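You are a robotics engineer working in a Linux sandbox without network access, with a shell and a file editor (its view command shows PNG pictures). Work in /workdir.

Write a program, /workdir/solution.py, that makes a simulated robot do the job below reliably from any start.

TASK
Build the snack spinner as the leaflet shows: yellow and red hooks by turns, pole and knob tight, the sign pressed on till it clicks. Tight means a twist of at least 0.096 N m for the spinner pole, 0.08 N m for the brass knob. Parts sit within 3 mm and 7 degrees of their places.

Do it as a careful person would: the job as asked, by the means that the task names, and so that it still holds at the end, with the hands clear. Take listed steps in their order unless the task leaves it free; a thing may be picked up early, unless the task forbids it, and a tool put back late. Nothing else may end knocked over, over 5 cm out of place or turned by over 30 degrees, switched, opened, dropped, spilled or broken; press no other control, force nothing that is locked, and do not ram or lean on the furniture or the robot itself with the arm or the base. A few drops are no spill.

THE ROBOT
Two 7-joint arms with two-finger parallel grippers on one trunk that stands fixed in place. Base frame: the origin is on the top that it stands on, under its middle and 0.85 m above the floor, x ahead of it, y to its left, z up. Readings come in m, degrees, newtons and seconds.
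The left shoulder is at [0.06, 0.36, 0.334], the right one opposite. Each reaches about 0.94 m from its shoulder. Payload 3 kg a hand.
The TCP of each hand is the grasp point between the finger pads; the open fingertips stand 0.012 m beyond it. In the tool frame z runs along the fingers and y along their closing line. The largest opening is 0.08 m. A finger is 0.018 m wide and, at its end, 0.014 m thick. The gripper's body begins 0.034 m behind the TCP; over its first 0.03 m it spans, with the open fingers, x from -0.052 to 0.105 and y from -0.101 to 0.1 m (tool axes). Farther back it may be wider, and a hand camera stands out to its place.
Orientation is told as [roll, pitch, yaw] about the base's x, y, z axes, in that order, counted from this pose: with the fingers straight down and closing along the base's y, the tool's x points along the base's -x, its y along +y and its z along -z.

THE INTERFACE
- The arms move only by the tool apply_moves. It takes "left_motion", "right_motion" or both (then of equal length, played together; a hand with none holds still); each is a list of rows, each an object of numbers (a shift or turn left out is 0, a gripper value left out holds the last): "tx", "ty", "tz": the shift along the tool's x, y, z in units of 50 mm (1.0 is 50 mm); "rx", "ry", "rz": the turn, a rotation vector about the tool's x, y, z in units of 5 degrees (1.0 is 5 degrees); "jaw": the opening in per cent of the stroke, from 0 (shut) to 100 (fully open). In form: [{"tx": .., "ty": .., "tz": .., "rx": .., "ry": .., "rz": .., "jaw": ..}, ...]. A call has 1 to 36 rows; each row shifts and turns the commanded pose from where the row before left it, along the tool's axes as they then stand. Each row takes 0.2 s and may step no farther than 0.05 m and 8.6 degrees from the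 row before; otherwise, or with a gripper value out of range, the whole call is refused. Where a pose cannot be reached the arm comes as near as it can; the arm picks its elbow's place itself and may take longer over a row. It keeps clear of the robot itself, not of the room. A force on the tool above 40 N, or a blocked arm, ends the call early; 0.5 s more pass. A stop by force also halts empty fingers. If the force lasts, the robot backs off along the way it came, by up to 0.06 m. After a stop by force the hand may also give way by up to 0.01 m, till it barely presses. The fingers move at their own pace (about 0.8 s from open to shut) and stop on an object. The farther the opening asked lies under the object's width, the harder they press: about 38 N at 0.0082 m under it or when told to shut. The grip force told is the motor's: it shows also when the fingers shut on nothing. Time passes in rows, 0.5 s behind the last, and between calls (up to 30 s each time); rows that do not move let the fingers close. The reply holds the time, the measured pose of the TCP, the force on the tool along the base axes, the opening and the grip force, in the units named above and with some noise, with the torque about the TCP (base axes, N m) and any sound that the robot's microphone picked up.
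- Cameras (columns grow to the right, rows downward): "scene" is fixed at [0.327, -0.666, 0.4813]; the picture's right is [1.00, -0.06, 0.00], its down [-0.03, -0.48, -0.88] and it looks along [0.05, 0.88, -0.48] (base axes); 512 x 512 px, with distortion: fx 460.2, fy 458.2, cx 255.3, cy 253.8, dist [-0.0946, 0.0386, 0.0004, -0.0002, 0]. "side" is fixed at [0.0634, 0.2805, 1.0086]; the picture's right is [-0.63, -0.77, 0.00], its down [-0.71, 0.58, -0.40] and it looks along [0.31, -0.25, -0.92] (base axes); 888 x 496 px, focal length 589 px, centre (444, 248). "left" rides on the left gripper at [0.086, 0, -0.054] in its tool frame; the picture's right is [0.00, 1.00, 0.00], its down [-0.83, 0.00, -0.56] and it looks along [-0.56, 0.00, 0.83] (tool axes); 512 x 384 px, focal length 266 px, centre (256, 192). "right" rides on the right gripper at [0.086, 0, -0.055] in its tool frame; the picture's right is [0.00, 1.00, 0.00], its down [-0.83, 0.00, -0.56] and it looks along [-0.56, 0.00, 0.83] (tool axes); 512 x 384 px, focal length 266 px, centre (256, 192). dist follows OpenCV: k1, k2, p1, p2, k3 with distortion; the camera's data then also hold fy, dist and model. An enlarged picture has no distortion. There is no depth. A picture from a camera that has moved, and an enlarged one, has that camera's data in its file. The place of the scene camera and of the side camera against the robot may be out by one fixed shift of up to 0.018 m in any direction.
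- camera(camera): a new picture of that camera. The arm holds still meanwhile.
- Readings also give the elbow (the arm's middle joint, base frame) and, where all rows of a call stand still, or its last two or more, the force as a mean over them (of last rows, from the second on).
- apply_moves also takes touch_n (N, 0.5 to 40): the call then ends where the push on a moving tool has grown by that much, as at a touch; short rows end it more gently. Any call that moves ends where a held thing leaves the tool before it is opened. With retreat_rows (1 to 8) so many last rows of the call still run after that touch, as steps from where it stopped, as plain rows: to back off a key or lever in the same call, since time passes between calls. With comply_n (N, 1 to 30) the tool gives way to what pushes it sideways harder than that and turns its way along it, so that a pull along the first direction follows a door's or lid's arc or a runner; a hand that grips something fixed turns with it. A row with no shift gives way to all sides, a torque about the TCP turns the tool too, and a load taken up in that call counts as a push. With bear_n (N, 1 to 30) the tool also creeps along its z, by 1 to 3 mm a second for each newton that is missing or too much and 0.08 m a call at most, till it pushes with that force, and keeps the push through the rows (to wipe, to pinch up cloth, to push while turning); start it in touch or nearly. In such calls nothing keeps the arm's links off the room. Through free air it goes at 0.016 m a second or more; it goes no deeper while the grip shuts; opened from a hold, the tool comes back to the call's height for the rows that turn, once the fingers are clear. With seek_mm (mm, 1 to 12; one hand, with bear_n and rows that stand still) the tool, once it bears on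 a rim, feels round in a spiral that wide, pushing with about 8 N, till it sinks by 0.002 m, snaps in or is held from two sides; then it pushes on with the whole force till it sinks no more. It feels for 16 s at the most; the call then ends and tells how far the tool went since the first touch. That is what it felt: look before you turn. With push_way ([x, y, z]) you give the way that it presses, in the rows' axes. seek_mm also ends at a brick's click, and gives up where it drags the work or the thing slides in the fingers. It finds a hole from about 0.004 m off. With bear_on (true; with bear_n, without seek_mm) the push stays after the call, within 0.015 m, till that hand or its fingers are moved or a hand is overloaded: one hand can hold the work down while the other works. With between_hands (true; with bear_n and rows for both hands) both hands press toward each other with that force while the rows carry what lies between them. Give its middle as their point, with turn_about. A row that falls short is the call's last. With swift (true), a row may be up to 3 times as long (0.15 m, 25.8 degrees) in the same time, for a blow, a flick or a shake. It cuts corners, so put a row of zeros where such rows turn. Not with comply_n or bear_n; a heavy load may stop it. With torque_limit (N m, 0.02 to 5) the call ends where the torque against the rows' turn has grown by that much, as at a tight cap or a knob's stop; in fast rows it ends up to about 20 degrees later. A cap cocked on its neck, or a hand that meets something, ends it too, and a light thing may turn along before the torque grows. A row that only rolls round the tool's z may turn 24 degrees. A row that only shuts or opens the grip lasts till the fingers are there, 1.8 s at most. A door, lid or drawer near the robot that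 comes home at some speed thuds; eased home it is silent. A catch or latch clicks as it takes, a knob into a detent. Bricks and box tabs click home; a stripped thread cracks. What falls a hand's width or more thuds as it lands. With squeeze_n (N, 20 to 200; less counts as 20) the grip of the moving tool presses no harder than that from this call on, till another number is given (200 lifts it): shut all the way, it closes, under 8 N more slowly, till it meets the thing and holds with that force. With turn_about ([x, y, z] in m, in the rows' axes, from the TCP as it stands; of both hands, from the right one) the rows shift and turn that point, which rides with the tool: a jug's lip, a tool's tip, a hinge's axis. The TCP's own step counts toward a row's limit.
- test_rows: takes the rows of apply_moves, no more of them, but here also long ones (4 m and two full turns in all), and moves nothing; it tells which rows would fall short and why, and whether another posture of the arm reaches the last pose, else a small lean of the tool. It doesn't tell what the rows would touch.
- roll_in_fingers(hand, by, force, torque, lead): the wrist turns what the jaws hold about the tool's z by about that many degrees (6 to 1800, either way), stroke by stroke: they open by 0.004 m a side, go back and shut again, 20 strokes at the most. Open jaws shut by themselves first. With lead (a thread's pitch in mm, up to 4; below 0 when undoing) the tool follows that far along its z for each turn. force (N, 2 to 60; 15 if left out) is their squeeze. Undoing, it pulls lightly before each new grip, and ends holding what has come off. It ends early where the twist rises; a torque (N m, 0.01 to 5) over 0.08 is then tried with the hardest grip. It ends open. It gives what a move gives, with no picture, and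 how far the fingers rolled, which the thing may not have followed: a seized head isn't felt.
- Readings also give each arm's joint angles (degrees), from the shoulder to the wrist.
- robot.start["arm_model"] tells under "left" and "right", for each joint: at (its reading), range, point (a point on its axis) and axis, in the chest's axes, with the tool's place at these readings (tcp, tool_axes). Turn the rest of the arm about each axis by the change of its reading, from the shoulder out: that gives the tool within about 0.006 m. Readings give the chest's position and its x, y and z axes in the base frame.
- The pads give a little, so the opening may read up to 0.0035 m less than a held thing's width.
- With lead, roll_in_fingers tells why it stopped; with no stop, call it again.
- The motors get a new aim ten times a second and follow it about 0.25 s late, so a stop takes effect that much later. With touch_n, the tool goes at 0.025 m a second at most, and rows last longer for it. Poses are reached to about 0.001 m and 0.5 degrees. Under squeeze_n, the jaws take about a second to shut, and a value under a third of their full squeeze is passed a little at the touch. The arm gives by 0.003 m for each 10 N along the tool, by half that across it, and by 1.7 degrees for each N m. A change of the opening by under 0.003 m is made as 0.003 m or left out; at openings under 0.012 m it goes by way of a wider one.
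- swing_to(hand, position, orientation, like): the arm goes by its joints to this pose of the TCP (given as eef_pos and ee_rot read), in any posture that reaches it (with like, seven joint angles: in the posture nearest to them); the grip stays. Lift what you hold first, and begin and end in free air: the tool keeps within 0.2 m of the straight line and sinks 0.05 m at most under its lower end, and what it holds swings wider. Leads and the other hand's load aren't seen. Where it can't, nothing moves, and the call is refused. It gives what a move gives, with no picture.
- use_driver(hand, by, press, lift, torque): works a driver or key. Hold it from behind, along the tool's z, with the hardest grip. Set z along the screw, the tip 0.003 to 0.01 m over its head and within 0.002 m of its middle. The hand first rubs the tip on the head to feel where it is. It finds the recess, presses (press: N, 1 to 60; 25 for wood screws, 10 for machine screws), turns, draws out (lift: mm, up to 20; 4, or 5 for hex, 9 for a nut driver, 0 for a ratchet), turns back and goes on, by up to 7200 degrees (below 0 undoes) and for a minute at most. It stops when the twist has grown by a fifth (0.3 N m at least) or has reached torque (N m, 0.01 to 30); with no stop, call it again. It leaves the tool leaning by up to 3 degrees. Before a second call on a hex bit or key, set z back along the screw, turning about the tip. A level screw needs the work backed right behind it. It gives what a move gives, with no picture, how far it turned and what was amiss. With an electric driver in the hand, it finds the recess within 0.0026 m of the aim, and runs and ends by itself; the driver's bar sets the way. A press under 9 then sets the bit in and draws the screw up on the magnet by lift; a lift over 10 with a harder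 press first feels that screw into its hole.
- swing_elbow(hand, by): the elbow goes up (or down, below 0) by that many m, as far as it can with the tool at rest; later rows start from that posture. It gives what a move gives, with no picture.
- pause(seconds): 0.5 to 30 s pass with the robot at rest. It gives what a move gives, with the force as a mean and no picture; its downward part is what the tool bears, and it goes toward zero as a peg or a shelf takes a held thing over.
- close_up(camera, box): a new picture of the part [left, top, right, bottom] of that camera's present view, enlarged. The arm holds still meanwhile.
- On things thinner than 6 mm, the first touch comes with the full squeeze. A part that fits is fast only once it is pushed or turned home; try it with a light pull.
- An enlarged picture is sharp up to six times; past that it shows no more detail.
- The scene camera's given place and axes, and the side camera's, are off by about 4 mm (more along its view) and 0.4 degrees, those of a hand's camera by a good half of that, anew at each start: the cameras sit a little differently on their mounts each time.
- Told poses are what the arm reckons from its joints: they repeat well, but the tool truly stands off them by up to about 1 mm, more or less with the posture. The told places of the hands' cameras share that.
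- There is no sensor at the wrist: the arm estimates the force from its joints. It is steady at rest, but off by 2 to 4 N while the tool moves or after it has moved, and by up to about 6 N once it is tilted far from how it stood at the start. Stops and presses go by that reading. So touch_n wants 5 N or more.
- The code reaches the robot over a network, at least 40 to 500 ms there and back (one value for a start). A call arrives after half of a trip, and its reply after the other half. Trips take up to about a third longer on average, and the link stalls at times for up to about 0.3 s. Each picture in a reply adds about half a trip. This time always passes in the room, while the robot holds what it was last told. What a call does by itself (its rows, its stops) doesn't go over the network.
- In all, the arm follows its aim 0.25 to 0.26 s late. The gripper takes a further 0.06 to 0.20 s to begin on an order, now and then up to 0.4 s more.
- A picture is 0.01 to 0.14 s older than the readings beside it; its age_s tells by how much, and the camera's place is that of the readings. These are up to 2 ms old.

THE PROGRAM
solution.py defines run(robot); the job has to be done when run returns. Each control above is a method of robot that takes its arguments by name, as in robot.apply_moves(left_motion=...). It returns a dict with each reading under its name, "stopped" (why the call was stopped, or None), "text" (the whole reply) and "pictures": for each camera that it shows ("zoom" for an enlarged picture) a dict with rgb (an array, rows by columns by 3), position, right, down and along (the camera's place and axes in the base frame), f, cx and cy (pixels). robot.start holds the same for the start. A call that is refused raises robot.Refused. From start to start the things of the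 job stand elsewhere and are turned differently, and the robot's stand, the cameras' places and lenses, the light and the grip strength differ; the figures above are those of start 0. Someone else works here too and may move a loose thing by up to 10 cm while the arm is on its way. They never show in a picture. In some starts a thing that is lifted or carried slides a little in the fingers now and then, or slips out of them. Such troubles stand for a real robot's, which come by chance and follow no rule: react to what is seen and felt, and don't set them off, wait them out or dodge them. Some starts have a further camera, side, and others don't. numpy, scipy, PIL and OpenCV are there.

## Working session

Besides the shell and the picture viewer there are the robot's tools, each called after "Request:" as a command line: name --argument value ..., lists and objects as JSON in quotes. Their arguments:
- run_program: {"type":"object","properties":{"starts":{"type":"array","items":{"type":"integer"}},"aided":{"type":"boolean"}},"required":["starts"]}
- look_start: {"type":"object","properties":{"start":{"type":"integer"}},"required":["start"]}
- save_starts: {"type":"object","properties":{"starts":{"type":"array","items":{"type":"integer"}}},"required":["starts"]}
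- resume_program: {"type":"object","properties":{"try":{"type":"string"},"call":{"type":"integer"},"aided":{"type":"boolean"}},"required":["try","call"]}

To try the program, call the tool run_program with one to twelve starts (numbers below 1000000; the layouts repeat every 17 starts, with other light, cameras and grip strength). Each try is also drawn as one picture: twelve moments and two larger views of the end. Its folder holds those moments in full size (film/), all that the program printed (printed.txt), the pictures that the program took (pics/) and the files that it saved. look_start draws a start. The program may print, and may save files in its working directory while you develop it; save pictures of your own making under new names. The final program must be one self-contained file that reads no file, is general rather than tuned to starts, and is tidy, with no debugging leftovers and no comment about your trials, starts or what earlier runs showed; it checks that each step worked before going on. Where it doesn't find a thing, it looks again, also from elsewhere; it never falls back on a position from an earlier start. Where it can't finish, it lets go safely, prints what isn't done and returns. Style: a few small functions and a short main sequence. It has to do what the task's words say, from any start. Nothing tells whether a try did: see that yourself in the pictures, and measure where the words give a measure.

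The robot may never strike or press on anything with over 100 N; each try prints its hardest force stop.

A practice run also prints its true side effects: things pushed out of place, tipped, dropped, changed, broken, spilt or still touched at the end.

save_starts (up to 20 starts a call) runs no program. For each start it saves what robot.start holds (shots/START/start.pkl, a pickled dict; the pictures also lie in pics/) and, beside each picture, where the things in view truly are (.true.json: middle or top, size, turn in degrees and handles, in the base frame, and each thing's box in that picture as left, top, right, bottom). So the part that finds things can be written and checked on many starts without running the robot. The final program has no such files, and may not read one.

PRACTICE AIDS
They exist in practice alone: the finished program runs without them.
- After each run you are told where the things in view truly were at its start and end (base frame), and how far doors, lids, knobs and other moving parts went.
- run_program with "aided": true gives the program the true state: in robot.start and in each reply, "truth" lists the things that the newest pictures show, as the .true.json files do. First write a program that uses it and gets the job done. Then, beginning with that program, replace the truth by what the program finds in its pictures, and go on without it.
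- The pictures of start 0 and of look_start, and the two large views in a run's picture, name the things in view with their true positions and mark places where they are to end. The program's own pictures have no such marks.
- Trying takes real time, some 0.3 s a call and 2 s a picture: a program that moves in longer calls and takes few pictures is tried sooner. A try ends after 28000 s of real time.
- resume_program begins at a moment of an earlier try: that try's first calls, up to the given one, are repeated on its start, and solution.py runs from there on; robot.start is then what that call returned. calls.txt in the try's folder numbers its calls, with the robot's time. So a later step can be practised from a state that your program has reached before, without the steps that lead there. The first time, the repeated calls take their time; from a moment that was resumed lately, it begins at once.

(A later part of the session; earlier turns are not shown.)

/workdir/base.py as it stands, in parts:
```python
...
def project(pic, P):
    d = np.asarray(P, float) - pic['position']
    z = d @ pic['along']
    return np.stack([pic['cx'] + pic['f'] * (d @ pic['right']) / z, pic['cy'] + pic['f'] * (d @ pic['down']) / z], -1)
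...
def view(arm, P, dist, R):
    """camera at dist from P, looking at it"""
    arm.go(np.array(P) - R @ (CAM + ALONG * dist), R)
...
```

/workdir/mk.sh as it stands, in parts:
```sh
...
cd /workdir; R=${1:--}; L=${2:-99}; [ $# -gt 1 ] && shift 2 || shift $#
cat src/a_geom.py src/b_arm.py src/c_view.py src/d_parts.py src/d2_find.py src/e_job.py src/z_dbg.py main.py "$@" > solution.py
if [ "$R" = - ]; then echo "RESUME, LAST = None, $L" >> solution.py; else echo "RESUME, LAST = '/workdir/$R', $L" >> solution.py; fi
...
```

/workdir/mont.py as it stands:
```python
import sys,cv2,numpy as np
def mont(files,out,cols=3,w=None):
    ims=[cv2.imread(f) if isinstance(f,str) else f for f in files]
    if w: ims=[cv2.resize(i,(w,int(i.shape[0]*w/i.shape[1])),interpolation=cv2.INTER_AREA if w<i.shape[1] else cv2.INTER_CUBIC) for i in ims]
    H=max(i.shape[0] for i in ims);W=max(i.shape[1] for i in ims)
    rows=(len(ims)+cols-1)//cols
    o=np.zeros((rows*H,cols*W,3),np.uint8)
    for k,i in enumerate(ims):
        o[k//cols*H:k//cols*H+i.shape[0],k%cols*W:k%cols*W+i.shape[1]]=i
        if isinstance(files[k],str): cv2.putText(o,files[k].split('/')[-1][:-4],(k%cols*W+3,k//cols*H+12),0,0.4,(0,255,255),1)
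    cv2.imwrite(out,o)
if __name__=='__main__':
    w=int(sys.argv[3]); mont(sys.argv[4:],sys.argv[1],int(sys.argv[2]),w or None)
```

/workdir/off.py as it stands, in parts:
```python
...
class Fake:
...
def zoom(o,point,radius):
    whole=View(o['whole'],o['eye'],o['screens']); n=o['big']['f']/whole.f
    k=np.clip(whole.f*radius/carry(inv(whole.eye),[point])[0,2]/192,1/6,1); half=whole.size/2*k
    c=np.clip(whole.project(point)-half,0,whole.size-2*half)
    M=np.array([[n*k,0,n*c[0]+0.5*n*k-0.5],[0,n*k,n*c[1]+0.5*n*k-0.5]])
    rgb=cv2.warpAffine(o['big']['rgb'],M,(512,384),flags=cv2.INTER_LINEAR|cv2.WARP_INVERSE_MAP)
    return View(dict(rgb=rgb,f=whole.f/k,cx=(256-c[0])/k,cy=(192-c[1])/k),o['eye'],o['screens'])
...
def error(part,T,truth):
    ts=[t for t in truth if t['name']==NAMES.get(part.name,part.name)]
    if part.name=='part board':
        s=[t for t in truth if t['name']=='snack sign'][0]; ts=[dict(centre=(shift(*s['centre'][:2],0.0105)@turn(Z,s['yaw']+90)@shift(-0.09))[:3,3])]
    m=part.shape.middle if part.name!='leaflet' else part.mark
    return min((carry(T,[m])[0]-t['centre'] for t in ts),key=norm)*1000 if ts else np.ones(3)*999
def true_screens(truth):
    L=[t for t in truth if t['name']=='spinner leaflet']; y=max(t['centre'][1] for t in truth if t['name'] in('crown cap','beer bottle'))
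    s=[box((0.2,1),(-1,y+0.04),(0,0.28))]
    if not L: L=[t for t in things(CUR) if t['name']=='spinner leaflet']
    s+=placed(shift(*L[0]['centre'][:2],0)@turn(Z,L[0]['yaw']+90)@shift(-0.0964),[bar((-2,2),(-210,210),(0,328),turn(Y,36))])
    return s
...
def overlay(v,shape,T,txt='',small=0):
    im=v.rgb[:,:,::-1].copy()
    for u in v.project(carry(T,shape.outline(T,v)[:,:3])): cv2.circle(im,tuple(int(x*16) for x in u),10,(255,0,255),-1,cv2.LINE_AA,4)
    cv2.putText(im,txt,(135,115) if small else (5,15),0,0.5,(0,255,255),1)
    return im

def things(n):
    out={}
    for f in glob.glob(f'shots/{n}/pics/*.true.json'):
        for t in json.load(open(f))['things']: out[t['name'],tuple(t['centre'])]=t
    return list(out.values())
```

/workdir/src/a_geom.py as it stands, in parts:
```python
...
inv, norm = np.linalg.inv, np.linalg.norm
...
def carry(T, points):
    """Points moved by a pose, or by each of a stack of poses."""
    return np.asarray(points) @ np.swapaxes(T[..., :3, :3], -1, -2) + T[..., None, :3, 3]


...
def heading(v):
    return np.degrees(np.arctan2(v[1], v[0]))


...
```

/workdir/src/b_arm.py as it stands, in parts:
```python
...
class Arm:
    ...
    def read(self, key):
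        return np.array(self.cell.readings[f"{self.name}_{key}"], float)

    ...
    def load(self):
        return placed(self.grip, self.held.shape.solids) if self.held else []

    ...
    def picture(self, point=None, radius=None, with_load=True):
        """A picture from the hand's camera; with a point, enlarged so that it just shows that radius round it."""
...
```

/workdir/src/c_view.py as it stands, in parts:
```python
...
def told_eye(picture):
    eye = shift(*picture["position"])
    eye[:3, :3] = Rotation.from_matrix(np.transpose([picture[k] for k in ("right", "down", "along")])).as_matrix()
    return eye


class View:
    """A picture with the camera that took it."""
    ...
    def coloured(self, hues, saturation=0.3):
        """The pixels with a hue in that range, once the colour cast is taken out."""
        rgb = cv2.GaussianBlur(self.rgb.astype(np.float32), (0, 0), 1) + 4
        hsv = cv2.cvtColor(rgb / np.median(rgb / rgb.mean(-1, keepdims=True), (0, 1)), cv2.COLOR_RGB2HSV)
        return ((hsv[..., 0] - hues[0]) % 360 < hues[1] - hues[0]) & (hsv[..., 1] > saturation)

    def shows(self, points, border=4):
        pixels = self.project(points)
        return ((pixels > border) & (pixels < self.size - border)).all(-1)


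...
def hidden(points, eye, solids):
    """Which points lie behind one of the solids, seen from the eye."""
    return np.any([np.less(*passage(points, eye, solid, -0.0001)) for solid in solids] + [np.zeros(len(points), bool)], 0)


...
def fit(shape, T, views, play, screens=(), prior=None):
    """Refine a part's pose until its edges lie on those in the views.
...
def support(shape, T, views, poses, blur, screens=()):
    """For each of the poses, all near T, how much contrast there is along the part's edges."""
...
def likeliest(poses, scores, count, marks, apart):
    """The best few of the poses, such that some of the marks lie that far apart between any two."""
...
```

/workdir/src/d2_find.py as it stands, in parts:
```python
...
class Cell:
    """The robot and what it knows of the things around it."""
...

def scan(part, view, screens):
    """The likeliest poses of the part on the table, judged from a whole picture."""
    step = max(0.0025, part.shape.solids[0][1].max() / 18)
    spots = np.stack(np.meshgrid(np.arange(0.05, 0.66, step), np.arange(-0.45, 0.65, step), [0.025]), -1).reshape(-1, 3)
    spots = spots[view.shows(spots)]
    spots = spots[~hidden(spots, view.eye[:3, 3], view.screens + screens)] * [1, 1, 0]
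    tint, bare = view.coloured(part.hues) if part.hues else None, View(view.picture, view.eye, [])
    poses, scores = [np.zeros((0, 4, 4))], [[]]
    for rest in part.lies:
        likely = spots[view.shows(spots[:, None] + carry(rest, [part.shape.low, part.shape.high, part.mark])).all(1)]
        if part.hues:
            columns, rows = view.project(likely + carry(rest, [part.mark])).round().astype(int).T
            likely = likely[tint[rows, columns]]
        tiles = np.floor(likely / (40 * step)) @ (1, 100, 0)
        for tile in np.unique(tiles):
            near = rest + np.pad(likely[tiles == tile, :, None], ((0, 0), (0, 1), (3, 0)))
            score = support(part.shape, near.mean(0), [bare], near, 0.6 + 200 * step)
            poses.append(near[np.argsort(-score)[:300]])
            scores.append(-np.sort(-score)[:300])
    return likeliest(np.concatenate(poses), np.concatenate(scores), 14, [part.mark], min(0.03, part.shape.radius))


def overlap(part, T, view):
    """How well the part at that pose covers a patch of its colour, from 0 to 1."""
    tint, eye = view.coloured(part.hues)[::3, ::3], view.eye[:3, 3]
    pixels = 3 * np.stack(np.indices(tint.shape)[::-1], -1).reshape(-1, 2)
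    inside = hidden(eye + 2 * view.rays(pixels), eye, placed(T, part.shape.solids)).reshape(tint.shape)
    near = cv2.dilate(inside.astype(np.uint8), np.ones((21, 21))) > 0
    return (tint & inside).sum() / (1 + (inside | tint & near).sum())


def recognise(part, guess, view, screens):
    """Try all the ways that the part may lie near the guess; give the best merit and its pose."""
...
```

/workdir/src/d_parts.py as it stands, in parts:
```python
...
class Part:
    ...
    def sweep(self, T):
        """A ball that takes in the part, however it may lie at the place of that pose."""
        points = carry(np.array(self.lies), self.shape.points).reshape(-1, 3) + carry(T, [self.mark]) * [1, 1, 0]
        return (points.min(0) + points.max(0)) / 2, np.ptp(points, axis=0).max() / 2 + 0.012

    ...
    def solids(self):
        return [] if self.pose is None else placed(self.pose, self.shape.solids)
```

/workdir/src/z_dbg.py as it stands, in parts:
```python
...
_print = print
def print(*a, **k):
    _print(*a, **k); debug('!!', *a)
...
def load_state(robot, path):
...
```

Request:
run_program --starts '[70]' --aided true

```text
start 70: the program ran to its end; ended at 1271 s after 885 calls; force stops 0; side effects: spinner knob on the floor; picture: runs/064_start70/film.png
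truly, at the start (base frame, m): spinner foot middle [0.275, 0.154, 0.018], turned 177.0 degrees; bearing ring middle [0.293, -0.091, 0.009], turned 74.0 degrees; spinner hub middle [0.393, -0.091, 0.019], turned 65.0 degrees; yellow hook middle [0.245, 0.354, 0.023], turned -90.0 degrees; yellow hook middle [0.285, 0.354, 0.023], turned -90.0 degrees; red hook middle [0.325, 0.354, 0.023], turned -90.0 degrees; red hook middle [0.365, 0.354, 0.023], turned -90.0 degrees; yellow hook middle [0.405, 0.354, 0.023], turned -90.0 degrees; red hook middle [0.445, 0.354, 0.023], turned -90.0 degrees; spinner pole middle [0.401, -0.218, 0.106], turned -87.0 degrees; brass knob middle [0.307, -0.162, 0.023], turned 85.0 degrees; snack sign middle [0.459, -0.17, 0.042], turned -87.0 degrees; spinner leaflet middle [0.613, 0.164, 0.133], turned -88.0 degrees; hook board middle [0.345, 0.35, 0.011], turned -90.0 degrees; right curtain middle [0.176, 0.723, 0.359], slid to 0.6446 (shut 0.0, open 0.806); bean packet middle [0.18, 0.59, 0.06], turned -90.0 degrees
truly, at the end (base frame, m): spinner foot middle [0.274, 0.154, 0.018], turned 177.0 degrees; bearing ring middle [0.275, 0.155, 0.176], turned -58.0 degrees; spinner hub middle [0.275, 0.155, 0.191], turned 30.0 degrees; yellow hook middle [0.245, 0.354, 0.023], turned -90.0 degrees; yellow hook middle [0.285, 0.354, 0.023], turned -90.0 degrees; red hook middle [0.325, 0.354, 0.023], turned -90.0 degrees; red hook middle [0.365, 0.354, 0.023], turned -90.0 degrees; yellow hook middle [0.405, 0.354, 0.023], turned -90.0 degrees; red hook middle [0.445, 0.354, 0.023], turned -90.0 degrees; spinner pole middle [0.274, 0.154, 0.118], turned 122.0 degrees; brass knob middle [0.679, 0.512, -0.837], turned 96.0 degrees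; snack sign middle [0.459, -0.17, 0.042], turned -87.0 degrees; crown cap middle [0.392, -0.351, 0.273], turned -76.0 degrees; crown cap middle [0.49, -0.343, 0.273], turned -52.0 degrees; crown cap middle [0.513, -0.463, 0.273], turned -112.0 degrees
truly, parts that move: right curtain slides from 0 (shut) to 806 (open) mm: 644.6 at the start, 644.6 to 644.6 on the way, 644.6 at the end; ring pull turns from 0 (shut) to 85 (open) degrees: -0 at the start, -0 to -0 on the way, -0 at the end; ring pull turns from 0 (shut) to 85 (open) degrees: -0 at the start, -0 to -0 on the way, -0 at the end; ring pull turns from 0 (shut) to 85 (open) degrees: -0 at the start, -0 to -0 on the way, -0 at the end
spinner pole: the spinner pole slipped out of the fingers
bearing ring: the bearing ring slipped out of the fingers
hub: the hub slipped out of the fingers
brass knob: the brass knob slipped out of the fingers
brass knob: not found: brass knob
brass knob: not found: brass knob
brass knob: not found: brass knob
brass knob: not found: brass knob
FAILED gave up at the brass knob
```

```bash
cd /workdir; grep -v "^    \|^  locate" runs/064_start70/log.txt | cut -c1-220 | head -90
```

```text
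cal right 0.76 [ 1.2  -0.63  1.17] [ 0.01 -0.02 -0.14]
cal left 0.81 [-0.47  0.49 -1.74] [ 0.01 -0.11 -0.19]
  look leaflet [0.57] [594. 169. 131.   0.]
  look spinner foot [0.67] [273. 154.  18.   0.]
  look hub [1.15] [391. -91.  19.  18.]
  look sign [0.73] [ 459. -171.   38.    0.]
  look brass knob [0.18 0.18 0.18]
  look spinner pole [0.3  0.26 0.22 0.44 0.19 0.23 0.21 0.23 0.06 0.14 0.03 0.14 0.16 0.14] [ 400. -218.  105.    0.]
  look bearing ring [0.72] [292. -91.  10.  26.]
  look brass knob [0.15 0.13 0.12 0.1  0.11 0.08 0.09 0.13 0.1  0.12 0.1  0.05]
  look brass knob [0.16 0.11 0.27 0.63] [ 306. -164.   21.   89.]
  look yellow hook [0.51 0.47 0.63 0.11 0.09] [404. 354.  21.   1.] [284. 354.  22.   0.] [244. 354.  22.   0.]
  look red hook [0.18 0.21 0.12 0.26 0.63 0.51 0.56] [444. 354.  21.   1.] [364. 354.  22.   0.] [324. 354.  21.   1.]
room [array([ 0.6  , -0.323,  0.14 ]), array([0.682, 0.169, 0.086]), array([0.595, 0.522, 1.   ])]
== checkpoint 0 call 85 t 88.8
grip spinner pole right 1.22 tilt 0.0 [ 14. -22.   9. 159.   5.  43.  79.] t 123.9
  shut t=134 [ 401.3 -217.7  175. ] F [-0.8  2.2  2.4] w 10.0 g 44.1 | None | 
  lift spinner pole right -1.6
DROP spinner pole [ 398.49 -197.29   62.17]
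  truth [('spinner pole', [0.4, -0.193, 0.107], -73.0)]
!! spinner pole: the spinner pole slipped out of the fingers
  look hub [1.15] [391. -91.  19.  18.]
  look sign [0.77] [ 460. -171.   37.    0.]
  look brass knob [0.59] [ 308. -164.   20.   90.]
  look spinner pole [0.24 0.   0.29 0.29 0.17 0.24 0.48 0.24 0.02 0.1  0.22 0.25 0.18 0.22] [ 399. -198.  104.    0.]
  look bearing ring [0.73] [292. -91.  10.  25.]
  look yellow hook [0.57 0.69 0.56] [404. 354.  22.   0.] [284. 354.  22.   0.] [244. 354.  22.   0.]
  look red hook [0.07 0.63 0.58 0.49 0.17] [444. 354.  21.   1.] [364. 354.  22.   0.] [324. 354.  21.   0.]
grip spinner pole right 1.26 tilt 0.0 [ 12. -21.  14. 158.   7.  43.  95.] t 243.4
  shut t=253 [ 399.9 -197.7  175.6] F [-1.   0.6  0.5] w 10.0 g 43.7 | None | 
  lift spinner pole right -2.3
  at [ 16.  30.  64. 111. -32.  59. -26.] [ 19.41 -72.44  51.5 ] [ 19.41 -72.44  21.5 ] t 263.7
  held spinner pole 0.54 0.54/0.57 [0.11 0.14 0.37] [-0.2 -0.1 -0. ]
  held spinner pole 0.58 0.58/0.59 [ 0.02 -0.09  0.12] [ 0.2  0.1 -0. ]
  down t=290 [274.3 154.6 191.8] F [0.9 1.8 3.4] w 10.0 g 43.7 | None | 
  twists [0.15 0.39 0.21 0.31] []
== checkpoint 1 call 286 t 429.7
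   by rows right [  2. -41.  15. 125.  -4.  76. -45.] [  0. -60.   0. 125.   0.  85. -45.]
grip bearing ring left 5.08 tilt 5.81 [ 57.  22.   5. 134. -16.  28. -17.] t 448.2
  shut t=458 [292.4 -87.6  21.1] F [1.1 0.  1.7] w 24.4 g 43.7 | None | 
  lift bearing ring left -0.7
DROP bearing ring [300.03 -79.07  68.12]
  truth [('bearing ring', [0.324, -0.081, 0.004], 61.0)]
!! bearing ring: the bearing ring slipped out of the fingers
   by rows left [ 14. -42.   2. 127.  -4.  74. -38.] [  0. -60.   0. 125.   0.  85. -45.]
  look hub [1.15] [391. -91.  19.  18.]
  look sign [0.75] [ 460. -171.   37.    0.]
  look brass knob [0.31 0.18 0.2 ]
  look bearing ring [0.72] [323. -81.   7.   5.]
  look brass knob [0.05 0.12 0.08 0.01 0.07 0.07 0.07 0.02]
  look brass knob [0.09 0.62] [ 308. -164.   21.   90.]
  look yellow hook [0.49 0.51 0.64 0.09] [404. 354.  22.   1.] [244. 354.  22.   1.] [284. 354.  23.   0.]
  look red hook [0.07 0.62 0.16 0.52 0.64] [444. 354.  21.   1.] [364. 354.  22.   0.] [324. 354.  22.   1.]
grip bearing ring right 5.28 tilt 30.0 [ 65.  16. -10. 144. -29.  44. -25.] t 571.3
  shut t=581 [323.7 -78.6  17.2] F [-0.8  1.7 -0.8] w 24.2 g 43.4 | None | 
  lift bearing ring right -1.2
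  at [ 43.  15.   9. 109.  27.  71.  55.] [-72.44 -19.41  83.49] [-24.15  -6.47  53.49] t 589.4
  held bearing ring 0.63 0.63/0.63 [-0.08 -0.35  0.2 ] [0.2 0.2 0.2]
  held bearing ring 0.63 0.63/0.64 [-0.16  0.01  0.16] [-0.1  0.2 -0.2]
  down t=626 [276.5 154.1 189.1] F [0.6 1.9 3.1] w 24.0 g 43.9 | None | 
== checkpoint 2 call 419 t 628.6
grip hub right 2.45 tilt 17.54 [ 37.  15.   5. 142. -25.  37. -33.] t 638.2
  shut t=650 [391.5 -89.5  24.3] F [-0.2  3.3  0.4] w 57.4 g 44.1 | None | 
  lift hub right -1.8
DROP hub [394.82 -51.82  94.17]
  truth [('spinner hub', [0.396, -0.055, 0.011], 51.0)]
!! hub: the hub slipped out of the fingers
  look hub [1.1] [394. -56.  11.   0.]
  look sign [0.73] [ 460. -171.   37.    0.]
  look brass knob [0.29 0.17 0.11 0.17]
  look brass knob [0.06 0.06 0.06 0.08 0.06 0.04 0.06 0.08]
  look brass knob [0.1  0.03 0.62] [ 308. -164.   20.   89.]
  look yellow hook [0.43 0.51 0.64 0.11] [404. 354.  21.   1.] [244. 354.  22.   1.] [284. 354.  22.   0.]
  look red hook [0.12 0.53 0.67 0.16 0.6 ] [444. 354.  21.   1.] [364. 354.  21.   1.] [324. 354.  22.   0.]
grip hub right 2.36 tilt 0.0 [ 33.  17.   8. 146.  -8.  18. -33.] t 756.6
  shut t=768 [395.8 -55.1  16.5] F [ 0.4  1.  -0.7] w 57.6 g 44.2 | None | 
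  lift hub right -0.3
  at [ 63.   9.   4. 116.  -0.  55.   7.] [21.65 12.5  75.49] [21.65 12.5  45.49] t 777.3
  held hub 0.8 0.80/0.80 [-0.3  -0.26  0.08] [ 0.1  0.3 -0.6]
  held hub 0.85 0.85/0.86 [ 0.    0.28 -0.02] [-0.1 -0.1  0.1]
  down t=811 [274.5 154.6 196.5] F [0.6 2.4 2.6] w 57.6 g 43.7 | None | 
== checkpoint 3 call 544 t 813.5
grip brass knob right 1.65 tilt 29.46 [ 46.   7.  -1. 155. -27.  45. -17.] t 823.8
  shut t=830 [ 309.5 -163.7   27.3] F [-0.7  3.1  0.9] w 25.2 g 43.7 | None | 
  lift brass knob right -2.5
DROP brass knob [ 323.19 -123.75   96.33]
  truth [('brass knob', [0.088, 0.057, 0.013], -25.0)]
!! brass knob: the brass knob slipped out of the fingers
  look sign [0.72] [ 460. -171.   38.    0.]
  look brass knob []
```

View /workdir/runs/064_start70/film.png

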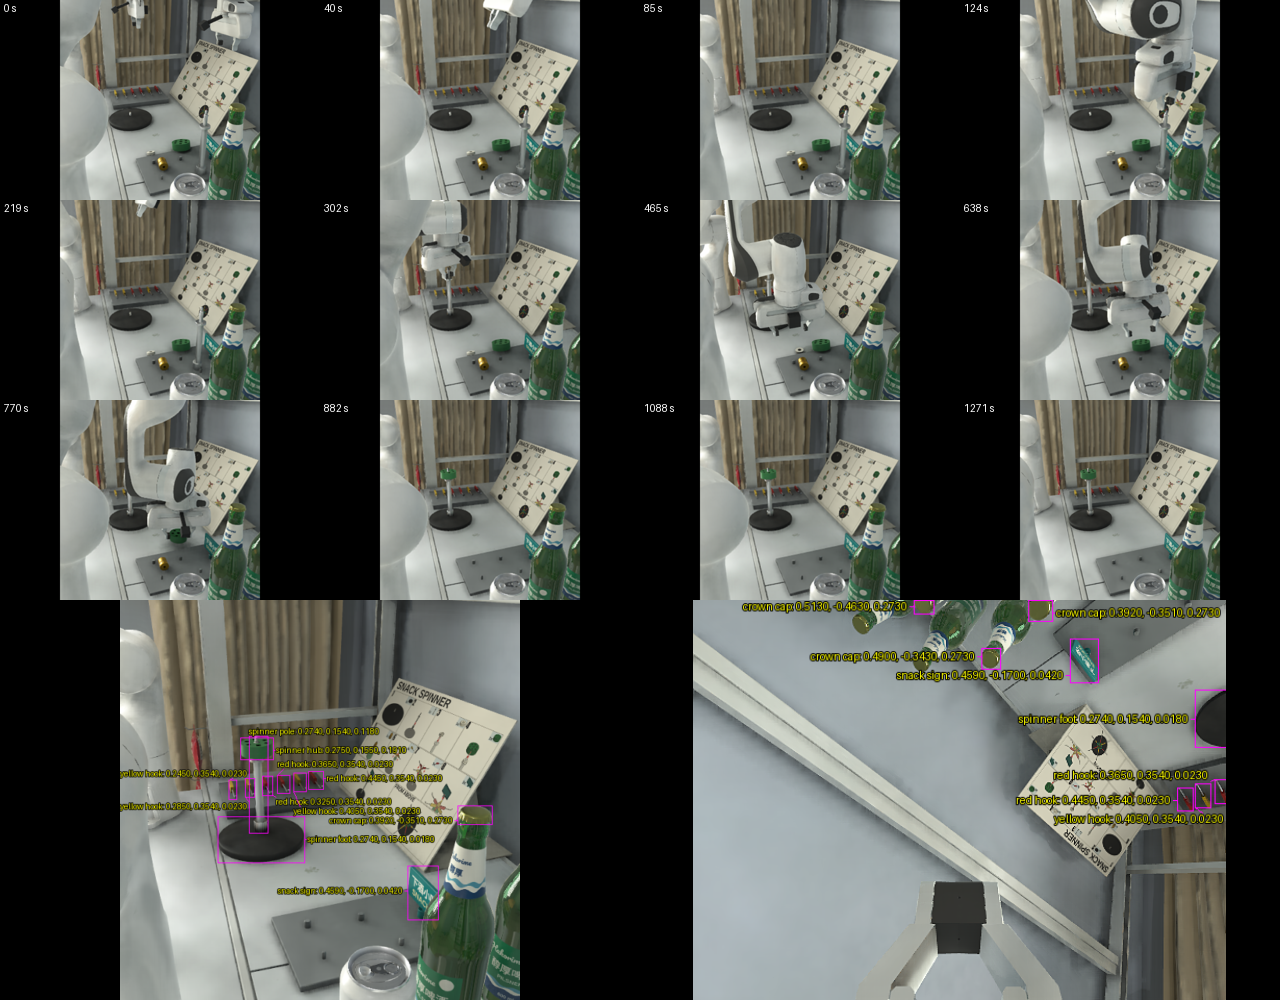

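```bash
cd /workdir && ls runs/064_start70/pics | head -30; ls runs/064_start70/pics | wc -l; python3 - <<'E'
import glob
print(len(glob.glob('/workdir/runs/064_start70/k*.jpg')))
E
python3 mont.py /tmp/m.png 4 380 runs/064_start70/k00[0-9].jpg runs/064_start70/k01[0-9].jpg
```

```text
000_left.json
000_left.png
000_right.json
000_right.png
000_scene.json
000_scene.png
000_side.json
000_side.png
002_zoom.json
002_zoom.png
003_zoom.json
003_zoom.png
006_zoom.json
006_zoom.png
007_zoom.json
007_zoom.png
012_right.json
012_right.png
013_zoom.json
013_zoom.png
014_right.json
014_right.png
017_right.json
017_right.png
018_zoom.json
018_zoom.png
022_right.json
022_right.png
023_zoom.json
023_zoom.png
732
112
```

View /tmp/m.png

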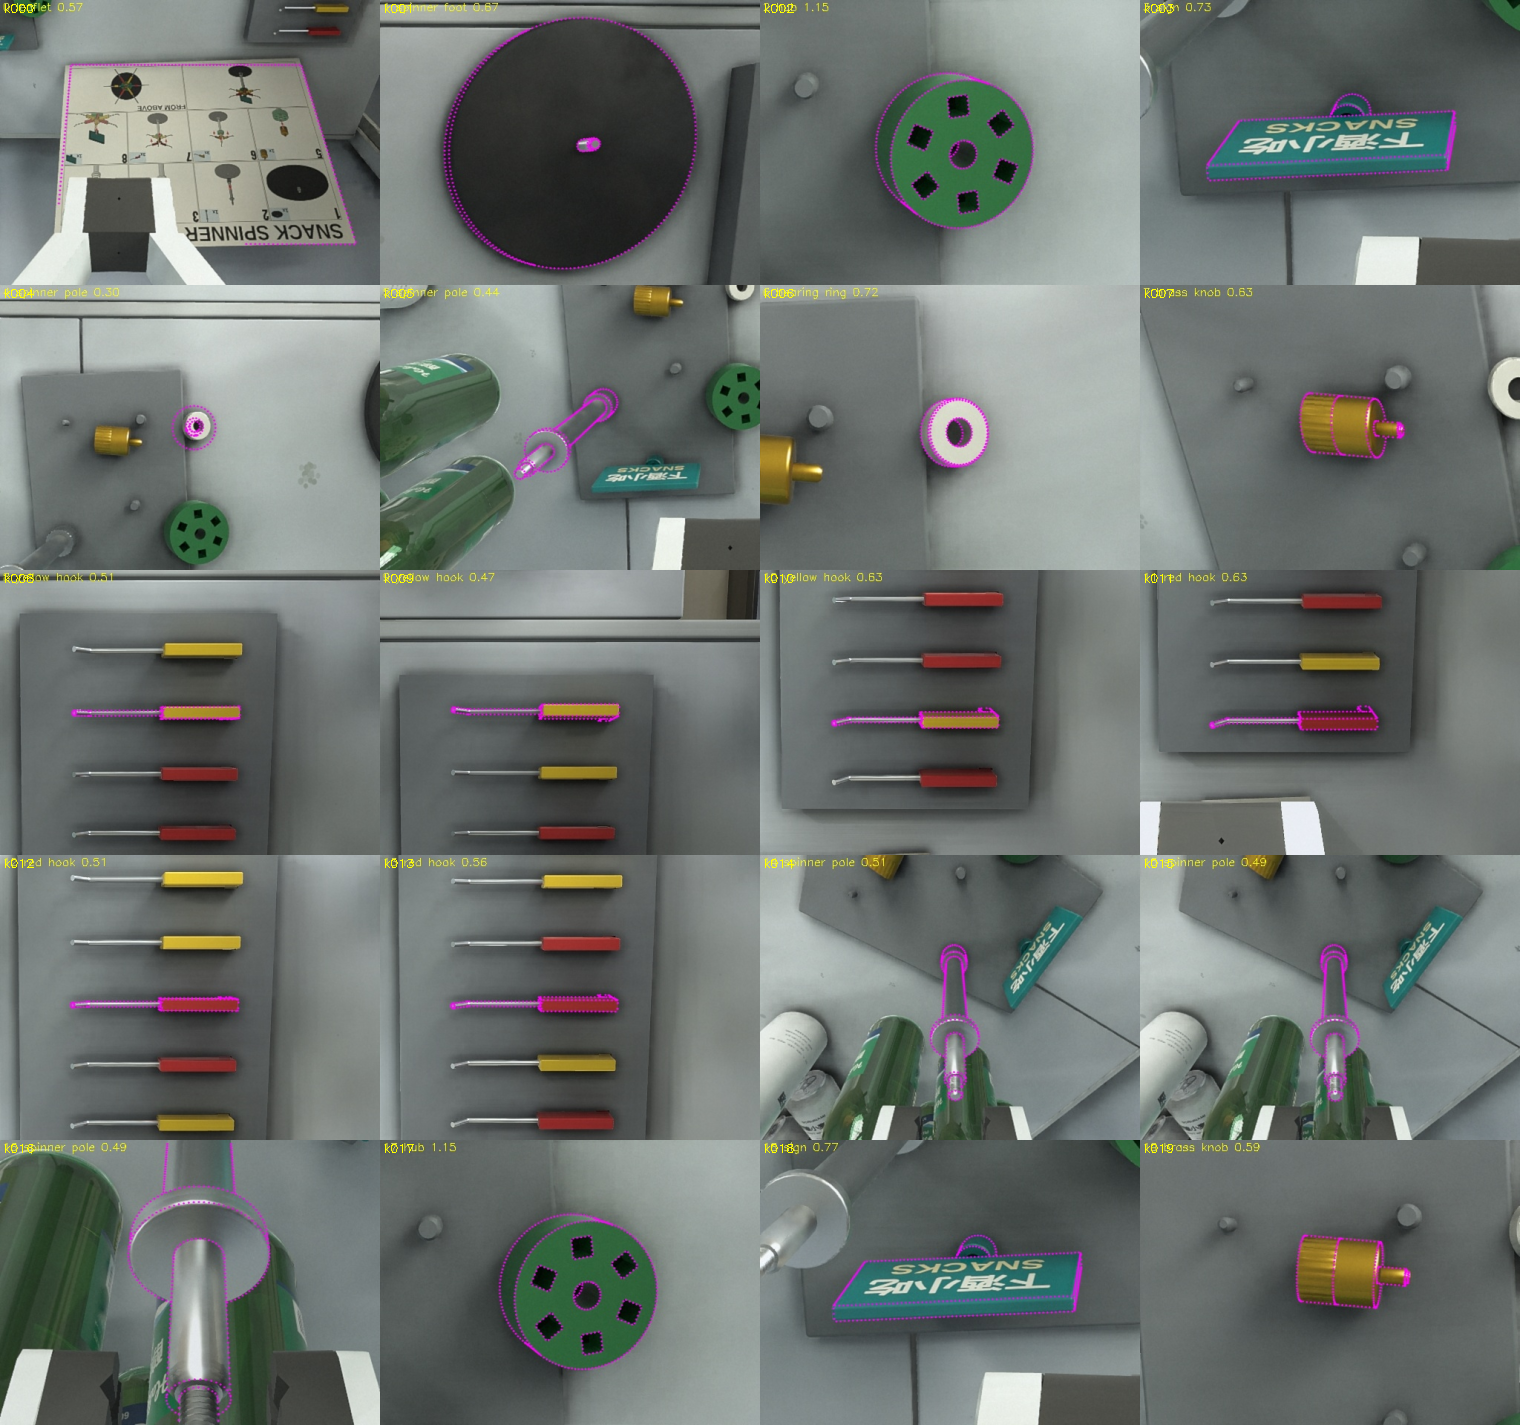

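```bash
cd /workdir && cat runs/064_start70/pics/025_zoom.json | head -c 600; echo; ls runs/064_start70/pics | sed -n 30,44p; cat > q10.py <<'E'
exec(open('off.py').read())
def debug(*a): pass
def pic(d,n):
    p=json.load(open(f'{d}/pics/{n}.json')); p['rgb']=cv2.imread(f'{d}/pics/{n}.png')[:,:,::-1].copy(); return p
d='runs/064_start70'
c,_=load_state(None,d+'/ck0.pkl'); arm=c.arms[0]
def V(n):
    p=pic(d,n); return View(p,told_eye(p)@arm.camera_error,[])
knob=c.knob; T0=knob.pose; knob.place=None
g=scan(knob,V('022_right'),c.room)
ims=[]
for T,n in zip(g,('025_zoom','026_zoom','027_zoom')):
    v=V(n); m,Tf=recognise(knob,T,v,[])
    _print((carry(T,[knob.mark])[0]*1000).round(),heading(T[:3,2]).round(),round(m,2),(carry(Tf,[knob.mark])[0]*1000).round(),heading(Tf[:3,2]).round(),fit(knob.shape,T0,[v],knob.play)[1])
    ims+=[overlay(v,knob.shape,T),overlay(v,knob.shape,Tf)]
_print((carry(T0,[knob.mark])[0]*1000).round(),heading(T0[:3,2]))
cv2.imwrite('/tmp/m.png',np.vstack([np.hstack(ims[0::2]),np.hstack(ims[1::2])]))
E
python3 q10.py
```

```text
{"position": [0.301, -0.1012, 0.4792], "right": [-0.0018, 1.0, 0.0021], "down": [0.9902, 0.0015, 0.1403], "along": [0.1403, 0.0023, -0.9902], "f": 1596.2, "cx": 535.0, "cy": 360.0, "age_s": 0.023}
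023_zoom.png
024_zoom.json
024_zoom.png
025_zoom.json
025_zoom.png
027_zoom.json
027_zoom.png
028_zoom.json
028_zoom.png
029_zoom.json
029_zoom.png
030_zoom.json
030_zoom.png
031_zoom.json
031_zoom.png
[ 318. -175.   19.] 168.0 0.18 [ 311. -168.   19.] 103.0 0.4186339906166832Traceback (most recent call last):
  File "/workdir/q10.py", line 13, in <module>
    v=V(n); m,Tf=recognise(knob,T,v,[])
  File "/workdir/q10.py", line 8, in V
    p=pic(d,n); return View(p,told_eye(p)@arm.camera_error,[])
  File "/workdir/q10.py", line 4, in pic
    p=json.load(open(f'{d}/pics/{n}.json')); p['rgb']=cv2.imread(f'{d}/pics/{n}.png')[:,:,::-1].copy(); return p
                ~~~~^^^^^^^^^^^^^^^^^^^^^^
FileNotFoundError: [Errno 2] No such file or directory: 'runs/064_start70/pics/026_zoom.json'
```

View /tmp/m.png

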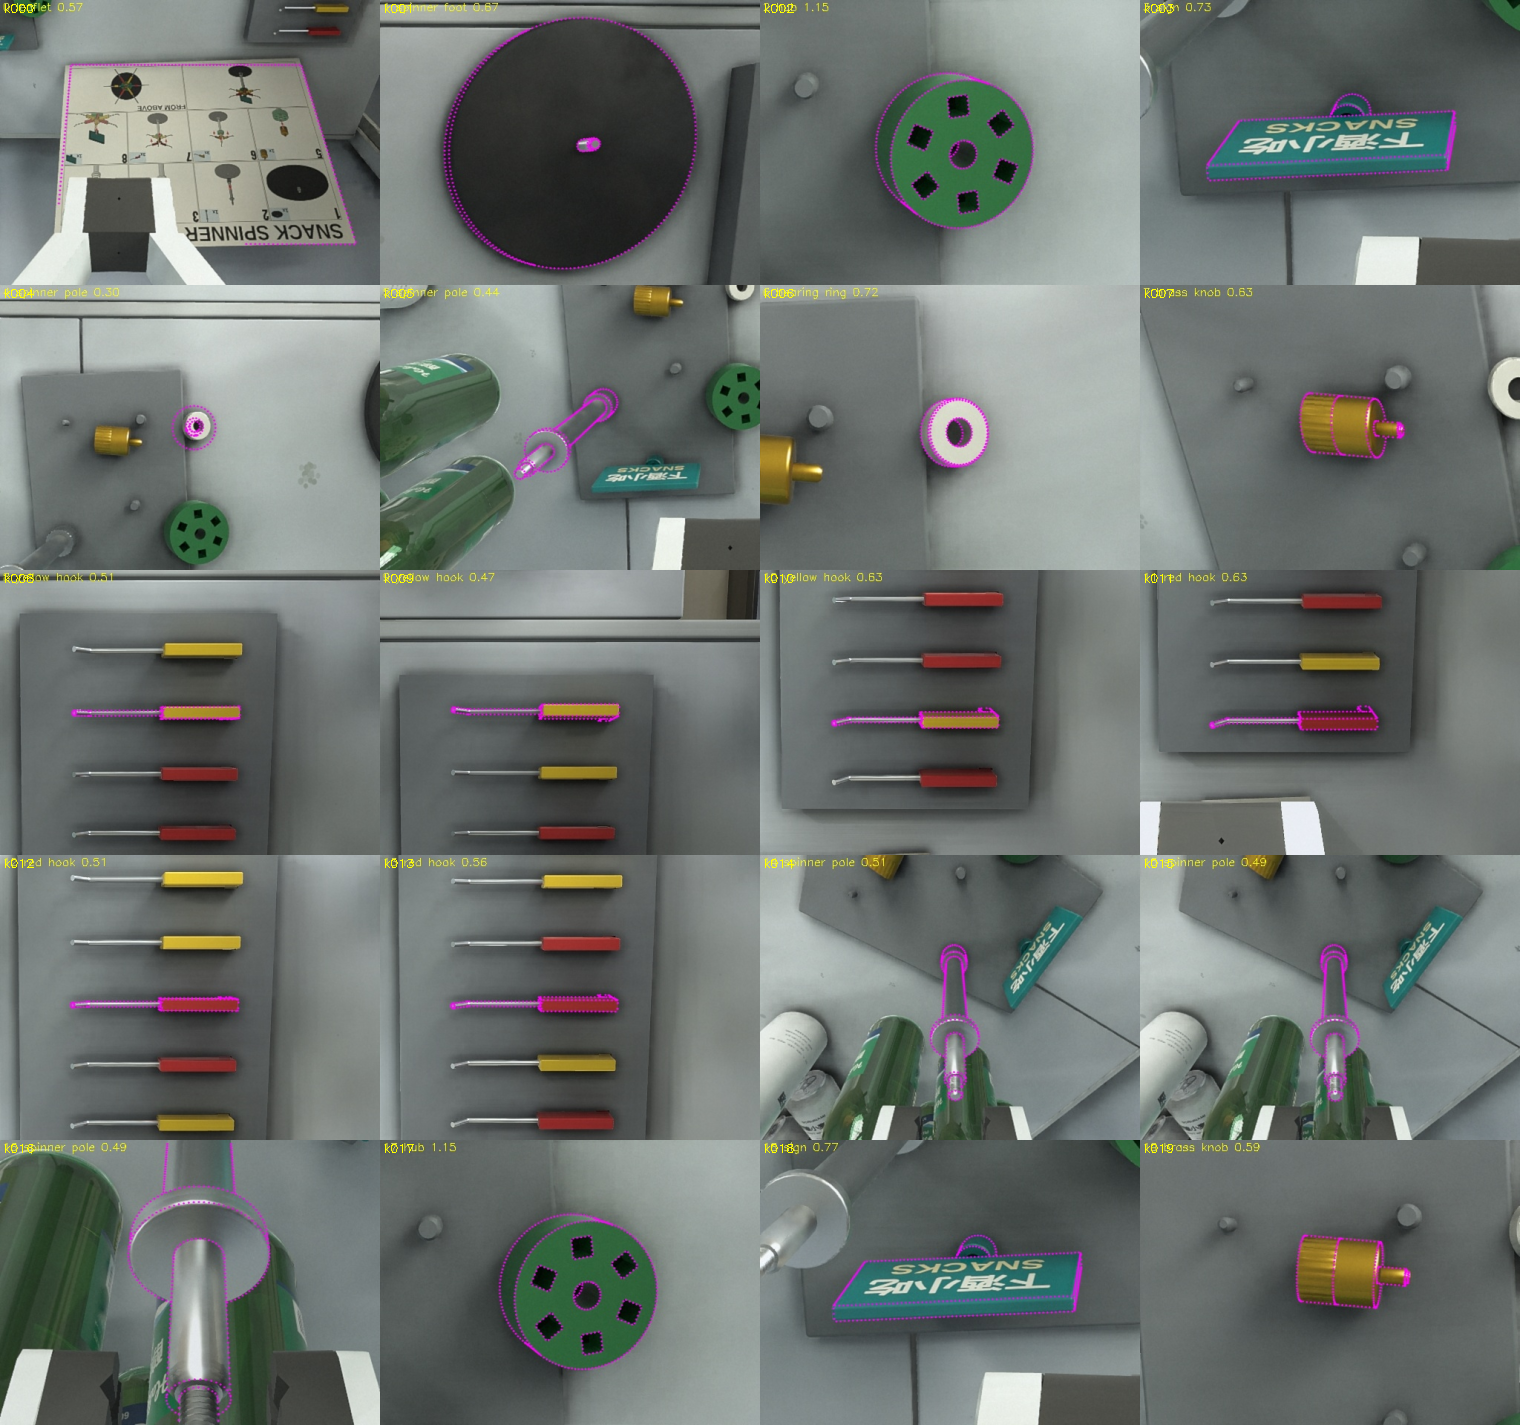

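```bash
cd /workdir && ls surveys | head -40 | tr '\n' ' '; cat sv2.py | head -50; grep -h "^  look" runs/05[3-9]*/log.txt runs/063*/log.txt | awk '{n=$2" "$3; if ($3 ~ /^\[/) n=$2; t[n]++; if ($0 !~ /\] \[/) m[n]++} END {for (k in t) print k, t[k], m[k]+0}'
```

```text
0.pkl 1.pkl 10.pkl 11.pkl 12.pkl 13.pkl 14.pkl 15.pkl 16.pkl 2.pkl 3.pkl 4.pkl 5.pkl 6.pkl 7.pkl 8.pkl 9.pkl import pickle,sys,cv2,numpy as np
from mont import mont
k=int(sys.argv[1])
ims=[]
for n in range(17):
    out,truth=pickle.load(open(f'surveys/{n}.pkl','rb'))
    im=out[k]['whole']['rgb'][:,:,::-1].copy(); cv2.putText(im,str(n),(5,20),0,0.7,(0,255,255),2); ims.append(im)
mont(ims[1:],'pics/sv.png',4,512)
brass knob 52 20
yellow hook 78 14
bearing ring 30 0
spinner pole 30 0
hub 32 0
leaflet 30 0
red hook 98 31
spinner foot 31 0
sign 43 4
```

```bash
cd /workdir && grep -l "surveys/" *.py; cat sv.py | head -50
```

```text
sv.py
sv2.py
t.py
t2.py
import pickle,sys,cv2,numpy as np
n=sys.argv[1]
out,truth=pickle.load(open(f'surveys/{n}.pkl','rb'))
ims=[cv2.resize(o['big']['rgb'][:,:,::-1],(1024,768),interpolation=cv2.INTER_AREA) for o in out]+[cv2.resize(out[0]['whole']['rgb'][:,:,::-1],(1024,768))]
cv2.imwrite('pics/sv.png',np.vstack([np.hstack(ims[:2]),np.hstack(ims[2:])]))
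for t in truth: print(t)
```

```bash
cd /workdir && cat t.py; echo ------; cat t2.py
```

```text
exec(open('off.py').read())
for key,k,N,QA in eval(sys.argv[1]):
    R=[]; t0=time.time()
    for n in range(17):
        out,truth=pickle.load(open(f'surveys/{n}.pkl','rb')); o=out[k]; CUR=n; truth+=[t for t in things(n) if t['name']=='spinner leaflet']
        P=make_parts(); part=P[key] if key in P else P['hooks'][int(key)]
        if key=='leaflet' and not any(t['name']=='spinner leaflet' for t in truth): continue
        v=View(o['whole'],o['eye'],o['screens']); scr=true_screens(truth)[:1 if key=='leaflet' else 2]
        scan(part,v,scr); gs=likeliest(*DBG,N,[part.mark],min(0.03,part.shape.radius))
        qt,qf,rank,et=0,0,-1,0
        for i,g in enumerate(gs):
            T,q=recognise(part,g,zoom(o,*part.shape.extent(g)),scr)
            e=norm(error(part,T,truth))
            if e<9:
                if q>qt: qt,rank,et=q,i,e
            else: qf=max(q,qf)
        R.append('%d:%d/%d(%d,%.0f)'%(n,qt*100,qf*100,rank,et))
    print(key,k,QA,'%.1fs'%((time.time()-t0)/17),' '.join(R),flush=True)
------
exec(open('off.py').read())
D=[]
for n in (1,3,6,9,10,12,15,16):
    out,truth=pickle.load(open(f'surveys/{n}.pkl','rb')); o=out[1]
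    t=[t for t in things(n) if t['name']=='spinner leaflet'][0]
    T=shift(*t['centre'][:2],0)@turn(Z,t['yaw']+90)@shift(-0.0964)
    D.append((T,zoom(o,*LEAFLET.extent(T)))); print(n,t)
mont([overlay(z,LEAFLET,T) for T,z in D],'pics/sv.png',4,500)
for L,a in ((297,27),(297,26),(297,28),(292,25),(300,28),(305,30)):
    sh=Shape([bar((0,0),(-210,210),(0,L),turn(Y,a))])
    r=[fit(sh,T,[z],np.array([.005,.005,.0005,.02,.02,1])) for T,z in D]
    print(L,a,np.round([q for _,q in r],2),np.mean([(inv(d[0])@x[0])[:3,3] for x,d in zip(r,D)],0)*1000)
```

```bash
cd /workdir && python3 - <<'E'
f='src/d2_find.py'; s=open(f).read()
a=s.index('def scan('); b=s.index('def overlap(')
s=s[:a]+'''def scan(part, view, screens):
    """The likeliest poses of the part on the table, judged from a whole picture."""
    step = max(0.0025, part.shape.solids[0][1].max() / 18)
    spots = np.stack(np.meshgrid(np.arange(0.05, 0.66, step), np.arange(-0.45, 0.65, step), [0.025]), -1).reshape(-1, 3)
    spots = spots[view.shows(spots)]
    spots = spots[~hidden(spots, view.eye[:3, 3], view.screens + screens)] * [1, 1, 0]
    tint = cv2.GaussianBlur(view.coloured(part.hues) * 1.0, (0, 0), TB) if part.hues else np.ones(view.size[::-1])
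    bare, poses, scores = View(view.picture, view.eye, []), [np.zeros((0, 4, 4))], [[]]
    for rest in part.lies:
        likely = spots[view.shows(spots[:, None] + carry(rest, [part.shape.low, part.shape.high, part.mark])).all(1)]
        columns, rows = view.project(likely + carry(rest, [part.mark])).round().astype(int).T
        weights, tiles = tint[rows, columns], np.floor(likely / (40 * step)) @ (1, 100, 0)
        for tile in np.unique(tiles[weights > 0.3]):
            chosen = (tiles == tile) & (weights > 0.3)
            near = rest + np.pad(likely[chosen, :, None], ((0, 0), (0, 1), (3, 0)))
            score = weights[chosen] ** TP * support(part.shape, near.mean(0), [bare], near, 0.6 + 200 * step)
            poses.append(near[np.argsort(-score)[:300]])
            scores.append(-np.sort(-score)[:300])
    return likeliest(np.concatenate(poses), np.concatenate(scores), 14, [part.mark], min(0.03, part.shape.radius))


TB, TP = 3, 1
'''+s[b:]
open(f,'w').write(s)
E
cat > t3.py <<'E'
exec(open('off.py').read())
def debug(*a): pass
c=Cell(Fake(0))
key=sys.argv[1]; part=getattr(c,key) if not key.isdigit() else c.hooks[int(key)]
for TB,TP in eval(sys.argv[2]):
  for k in eval(sys.argv[3]):
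    R=[]; t0=time.time(); ok=0
    for n in range(17):
        out,truth=pickle.load(open(f'surveys/{n}.pkl','rb')); o=out[k]; CUR=n; truth+=[t for t in things(n) if t['name']=='spinner leaflet']
        v=View(o['whole'],o['eye'],o['screens']); scr=true_screens(truth)
        good,bad,want=[],0,3 if key.isdigit() else 1
        for i,g in enumerate(scan(part,v,scr)[:7]):
            q,T=recognise(part,g,zoom(o,*part.sweep(g)),scr)
            if norm(error(part,T,truth))<9:
                if q>0.35 and all(norm(T[:3,3]-x[:3,3])>0.015 for _,x in good): good.append((i,T))
            else: bad=max(bad,q)
            if len(good)==want: break
        ok+=len(good); R.append('%s/%d'%(','.join(str(i) for i,_ in good) or '-',bad*100))
    _print(key,(TB,TP),k,ok,'%.1fs'%((time.time()-t0)/17),' '.join(R),flush=True)
E
python3 - <<'E'
import pickle
out,_=pickle.load(open('/workdir/surveys/1.pkl','rb')); print([o['eye'][:3,3].round(2) for o in out])
E
(timeout 560 python3 t3.py knob "[(0.3,0),(3,1),(5,1)]" "[0,1]" > /tmp/a.txt 2>&1 &  timeout 560 python3 t3.py sign "[(0.3,0),(3,1),(5,1)]" "[0,1]" > /tmp/b.txt 2>&1; wait); cat /tmp/a.txt /tmp/b.txt
```

```text
[array([ 0.3 , -0.1 ,  0.48]), array([0.2 , 0.05, 0.58]), array([0.3 , 0.3 , 0.48])]
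knob (0.3, 0) 0 13 2.9s 1/17 -/24 -/20 0/0 -/20 0/0 0/0 0/0 0/0 0/0 0/0 0/0 1/17 -/20 0/0 0/0 0/0
knob (0.3, 0) 1 10 6.0s 5/15 2/17 -/20 5/14 -/21 -/16 2/14 0/0 6/15 6/16 2/15 -/15 -/26 0/0 0/0 -/24 -/18
knob (3, 1) 0 16 2.2s 0/0 0/0 0/0 0/0 0/0 0/0 0/0 0/0 0/0 0/0 0/0 0/0 0/0 -/63 0/0 0/0 0/0
knob (3, 1) 1 14 4.3s 0/0 0/0 0/0 0/0 -/21 -/16 0/0 0/0 0/0 2/15 0/0 1/15 0/0 -/21 0/0 0/0 4/18
knob (5, 1) 0 16 2.0s 0/0 0/0 0/0 0/0 0/0 0/0 0/0 0/0 0/0 0/0 0/0 0/0 0/0 -/63 0/0 0/0 0/0
knob (5, 1) 1 15 3.9s 0/0 0/0 0/0 0/0 -/13 -/16 0/0 0/0 0/0 0/0 0/0 1/15 0/0 0/0 0/0 0/0 4/8
sign (0.3, 0) 0 17 1.9s 0/0 0/0 0/0 0/0 0/0 0/0 0/0 0/0 0/0 0/0 0/0 0/0 0/0 0/0 0/0 0/0 0/0
sign (0.3, 0) 1 13 2.3s 0/0 0/0 0/0 0/0 -/12 -/10 0/0 1/19 -/9 1/16 0/0 -/10 0/0 0/0 0/0 0/0 0/0
sign (3, 1) 0 16 2.1s 1/19 0/0 -/18 0/0 0/0 1/20 1/20 0/0 0/0 1/17 0/0 0/0 0/0 0/0 1/30 1/21 1/29
sign (3, 1) 1 10 3.0s 1/11 -/19 1/10 1/14 -/12 -/10 1/10 -/25 -/10 2/16 1/11 -/10 -/24 1/13 1/13 1/14 1/13
sign (5, 1) 0 17 1.9s 0/0 0/0 0/0 1/16 0/0 0/0 0/0 0/0 0/0 1/17 0/0 0/0 0/0 0/0 0/0 0/0 0/0
sign (5, 1) 1 11 2.3s -/12 1/19 1/10 1/13 -/15 -/10 -/11 1/15 -/10 1/15 1/13 -/10 1/13 0/0 1/12 0/0 1/13
```

```bash
cd /workdir && (timeout 570 python3 t3.py knob "[(5,0.5),(5,0.3)]" "[0,1]" > /tmp/a.txt 2>&1; timeout 300 python3 t3.py hub "[(5,0.5)]" "[0]" >> /tmp/a.txt 2>&1) &  cd /workdir; timeout 570 python3 t3.py sign "[(5,0.5),(5,0.3)]" "[0,1]" > /tmp/b.txt 2>&1; wait; cat /tmp/a.txt /tmp/b.txt
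```

```text
knob (5, 0.5) 0 16 2.1s 0/0 0/0 0/0 0/0 0/0 0/0 0/0 0/0 0/0 0/0 0/0 0/0 0/0 -/63 0/0 0/0 0/0
knob (5, 0.5) 1 15 4.5s 0/0 0/0 2/15 1/14 -/23 -/16 0/0 0/0 1/15 2/16 0/0 2/15 0/0 0/0 0/0 0/0 6/15
knob (5, 0.3) 0 15 2.3s 0/0 0/0 -/19 0/0 0/0 0/0 0/0 0/0 0/0 0/0 0/0 0/0 0/0 -/63 0/0 0/0 0/0
knob (5, 0.3) 1 15 4.7s 0/0 2/16 5/20 2/14 -/23 -/16 2/14 0/0 2/15 2/16 1/14 4/15 2/17 0/0 0/0 0/0 6/18
hub (5, 0.5) 0 17 2.3s 0/0 0/0 0/0 0/0 0/0 0/0 0/0 0/0 0/0 0/0 0/0 0/0 0/0 0/0 0/0 0/0 0/0
sign (5, 0.5) 0 17 1.7s 0/0 0/0 0/0 0/0 0/0 0/0 0/0 0/0 0/0 0/0 0/0 0/0 0/0 0/0 0/0 0/0 0/0
sign (5, 0.5) 1 11 2.1s -/12 0/0 0/0 0/0 -/15 -/10 -/11 0/0 -/10 1/16 0/0 -/10 1/13 0/0 0/0 0/0 0/0
sign (5, 0.3) 0 17 1.8s 0/0 0/0 0/0 0/0 0/0 0/0 0/0 0/0 0/0 0/0 0/0 0/0 0/0 0/0 0/0 0/0 0/0
sign (5, 0.3) 1 11 2.0s -/12 0/0 0/0 0/0 -/15 -/10 -/9 0/0 -/10 0/0 0/0 -/10 0/0 0/0 0/0 0/0 0/0
```

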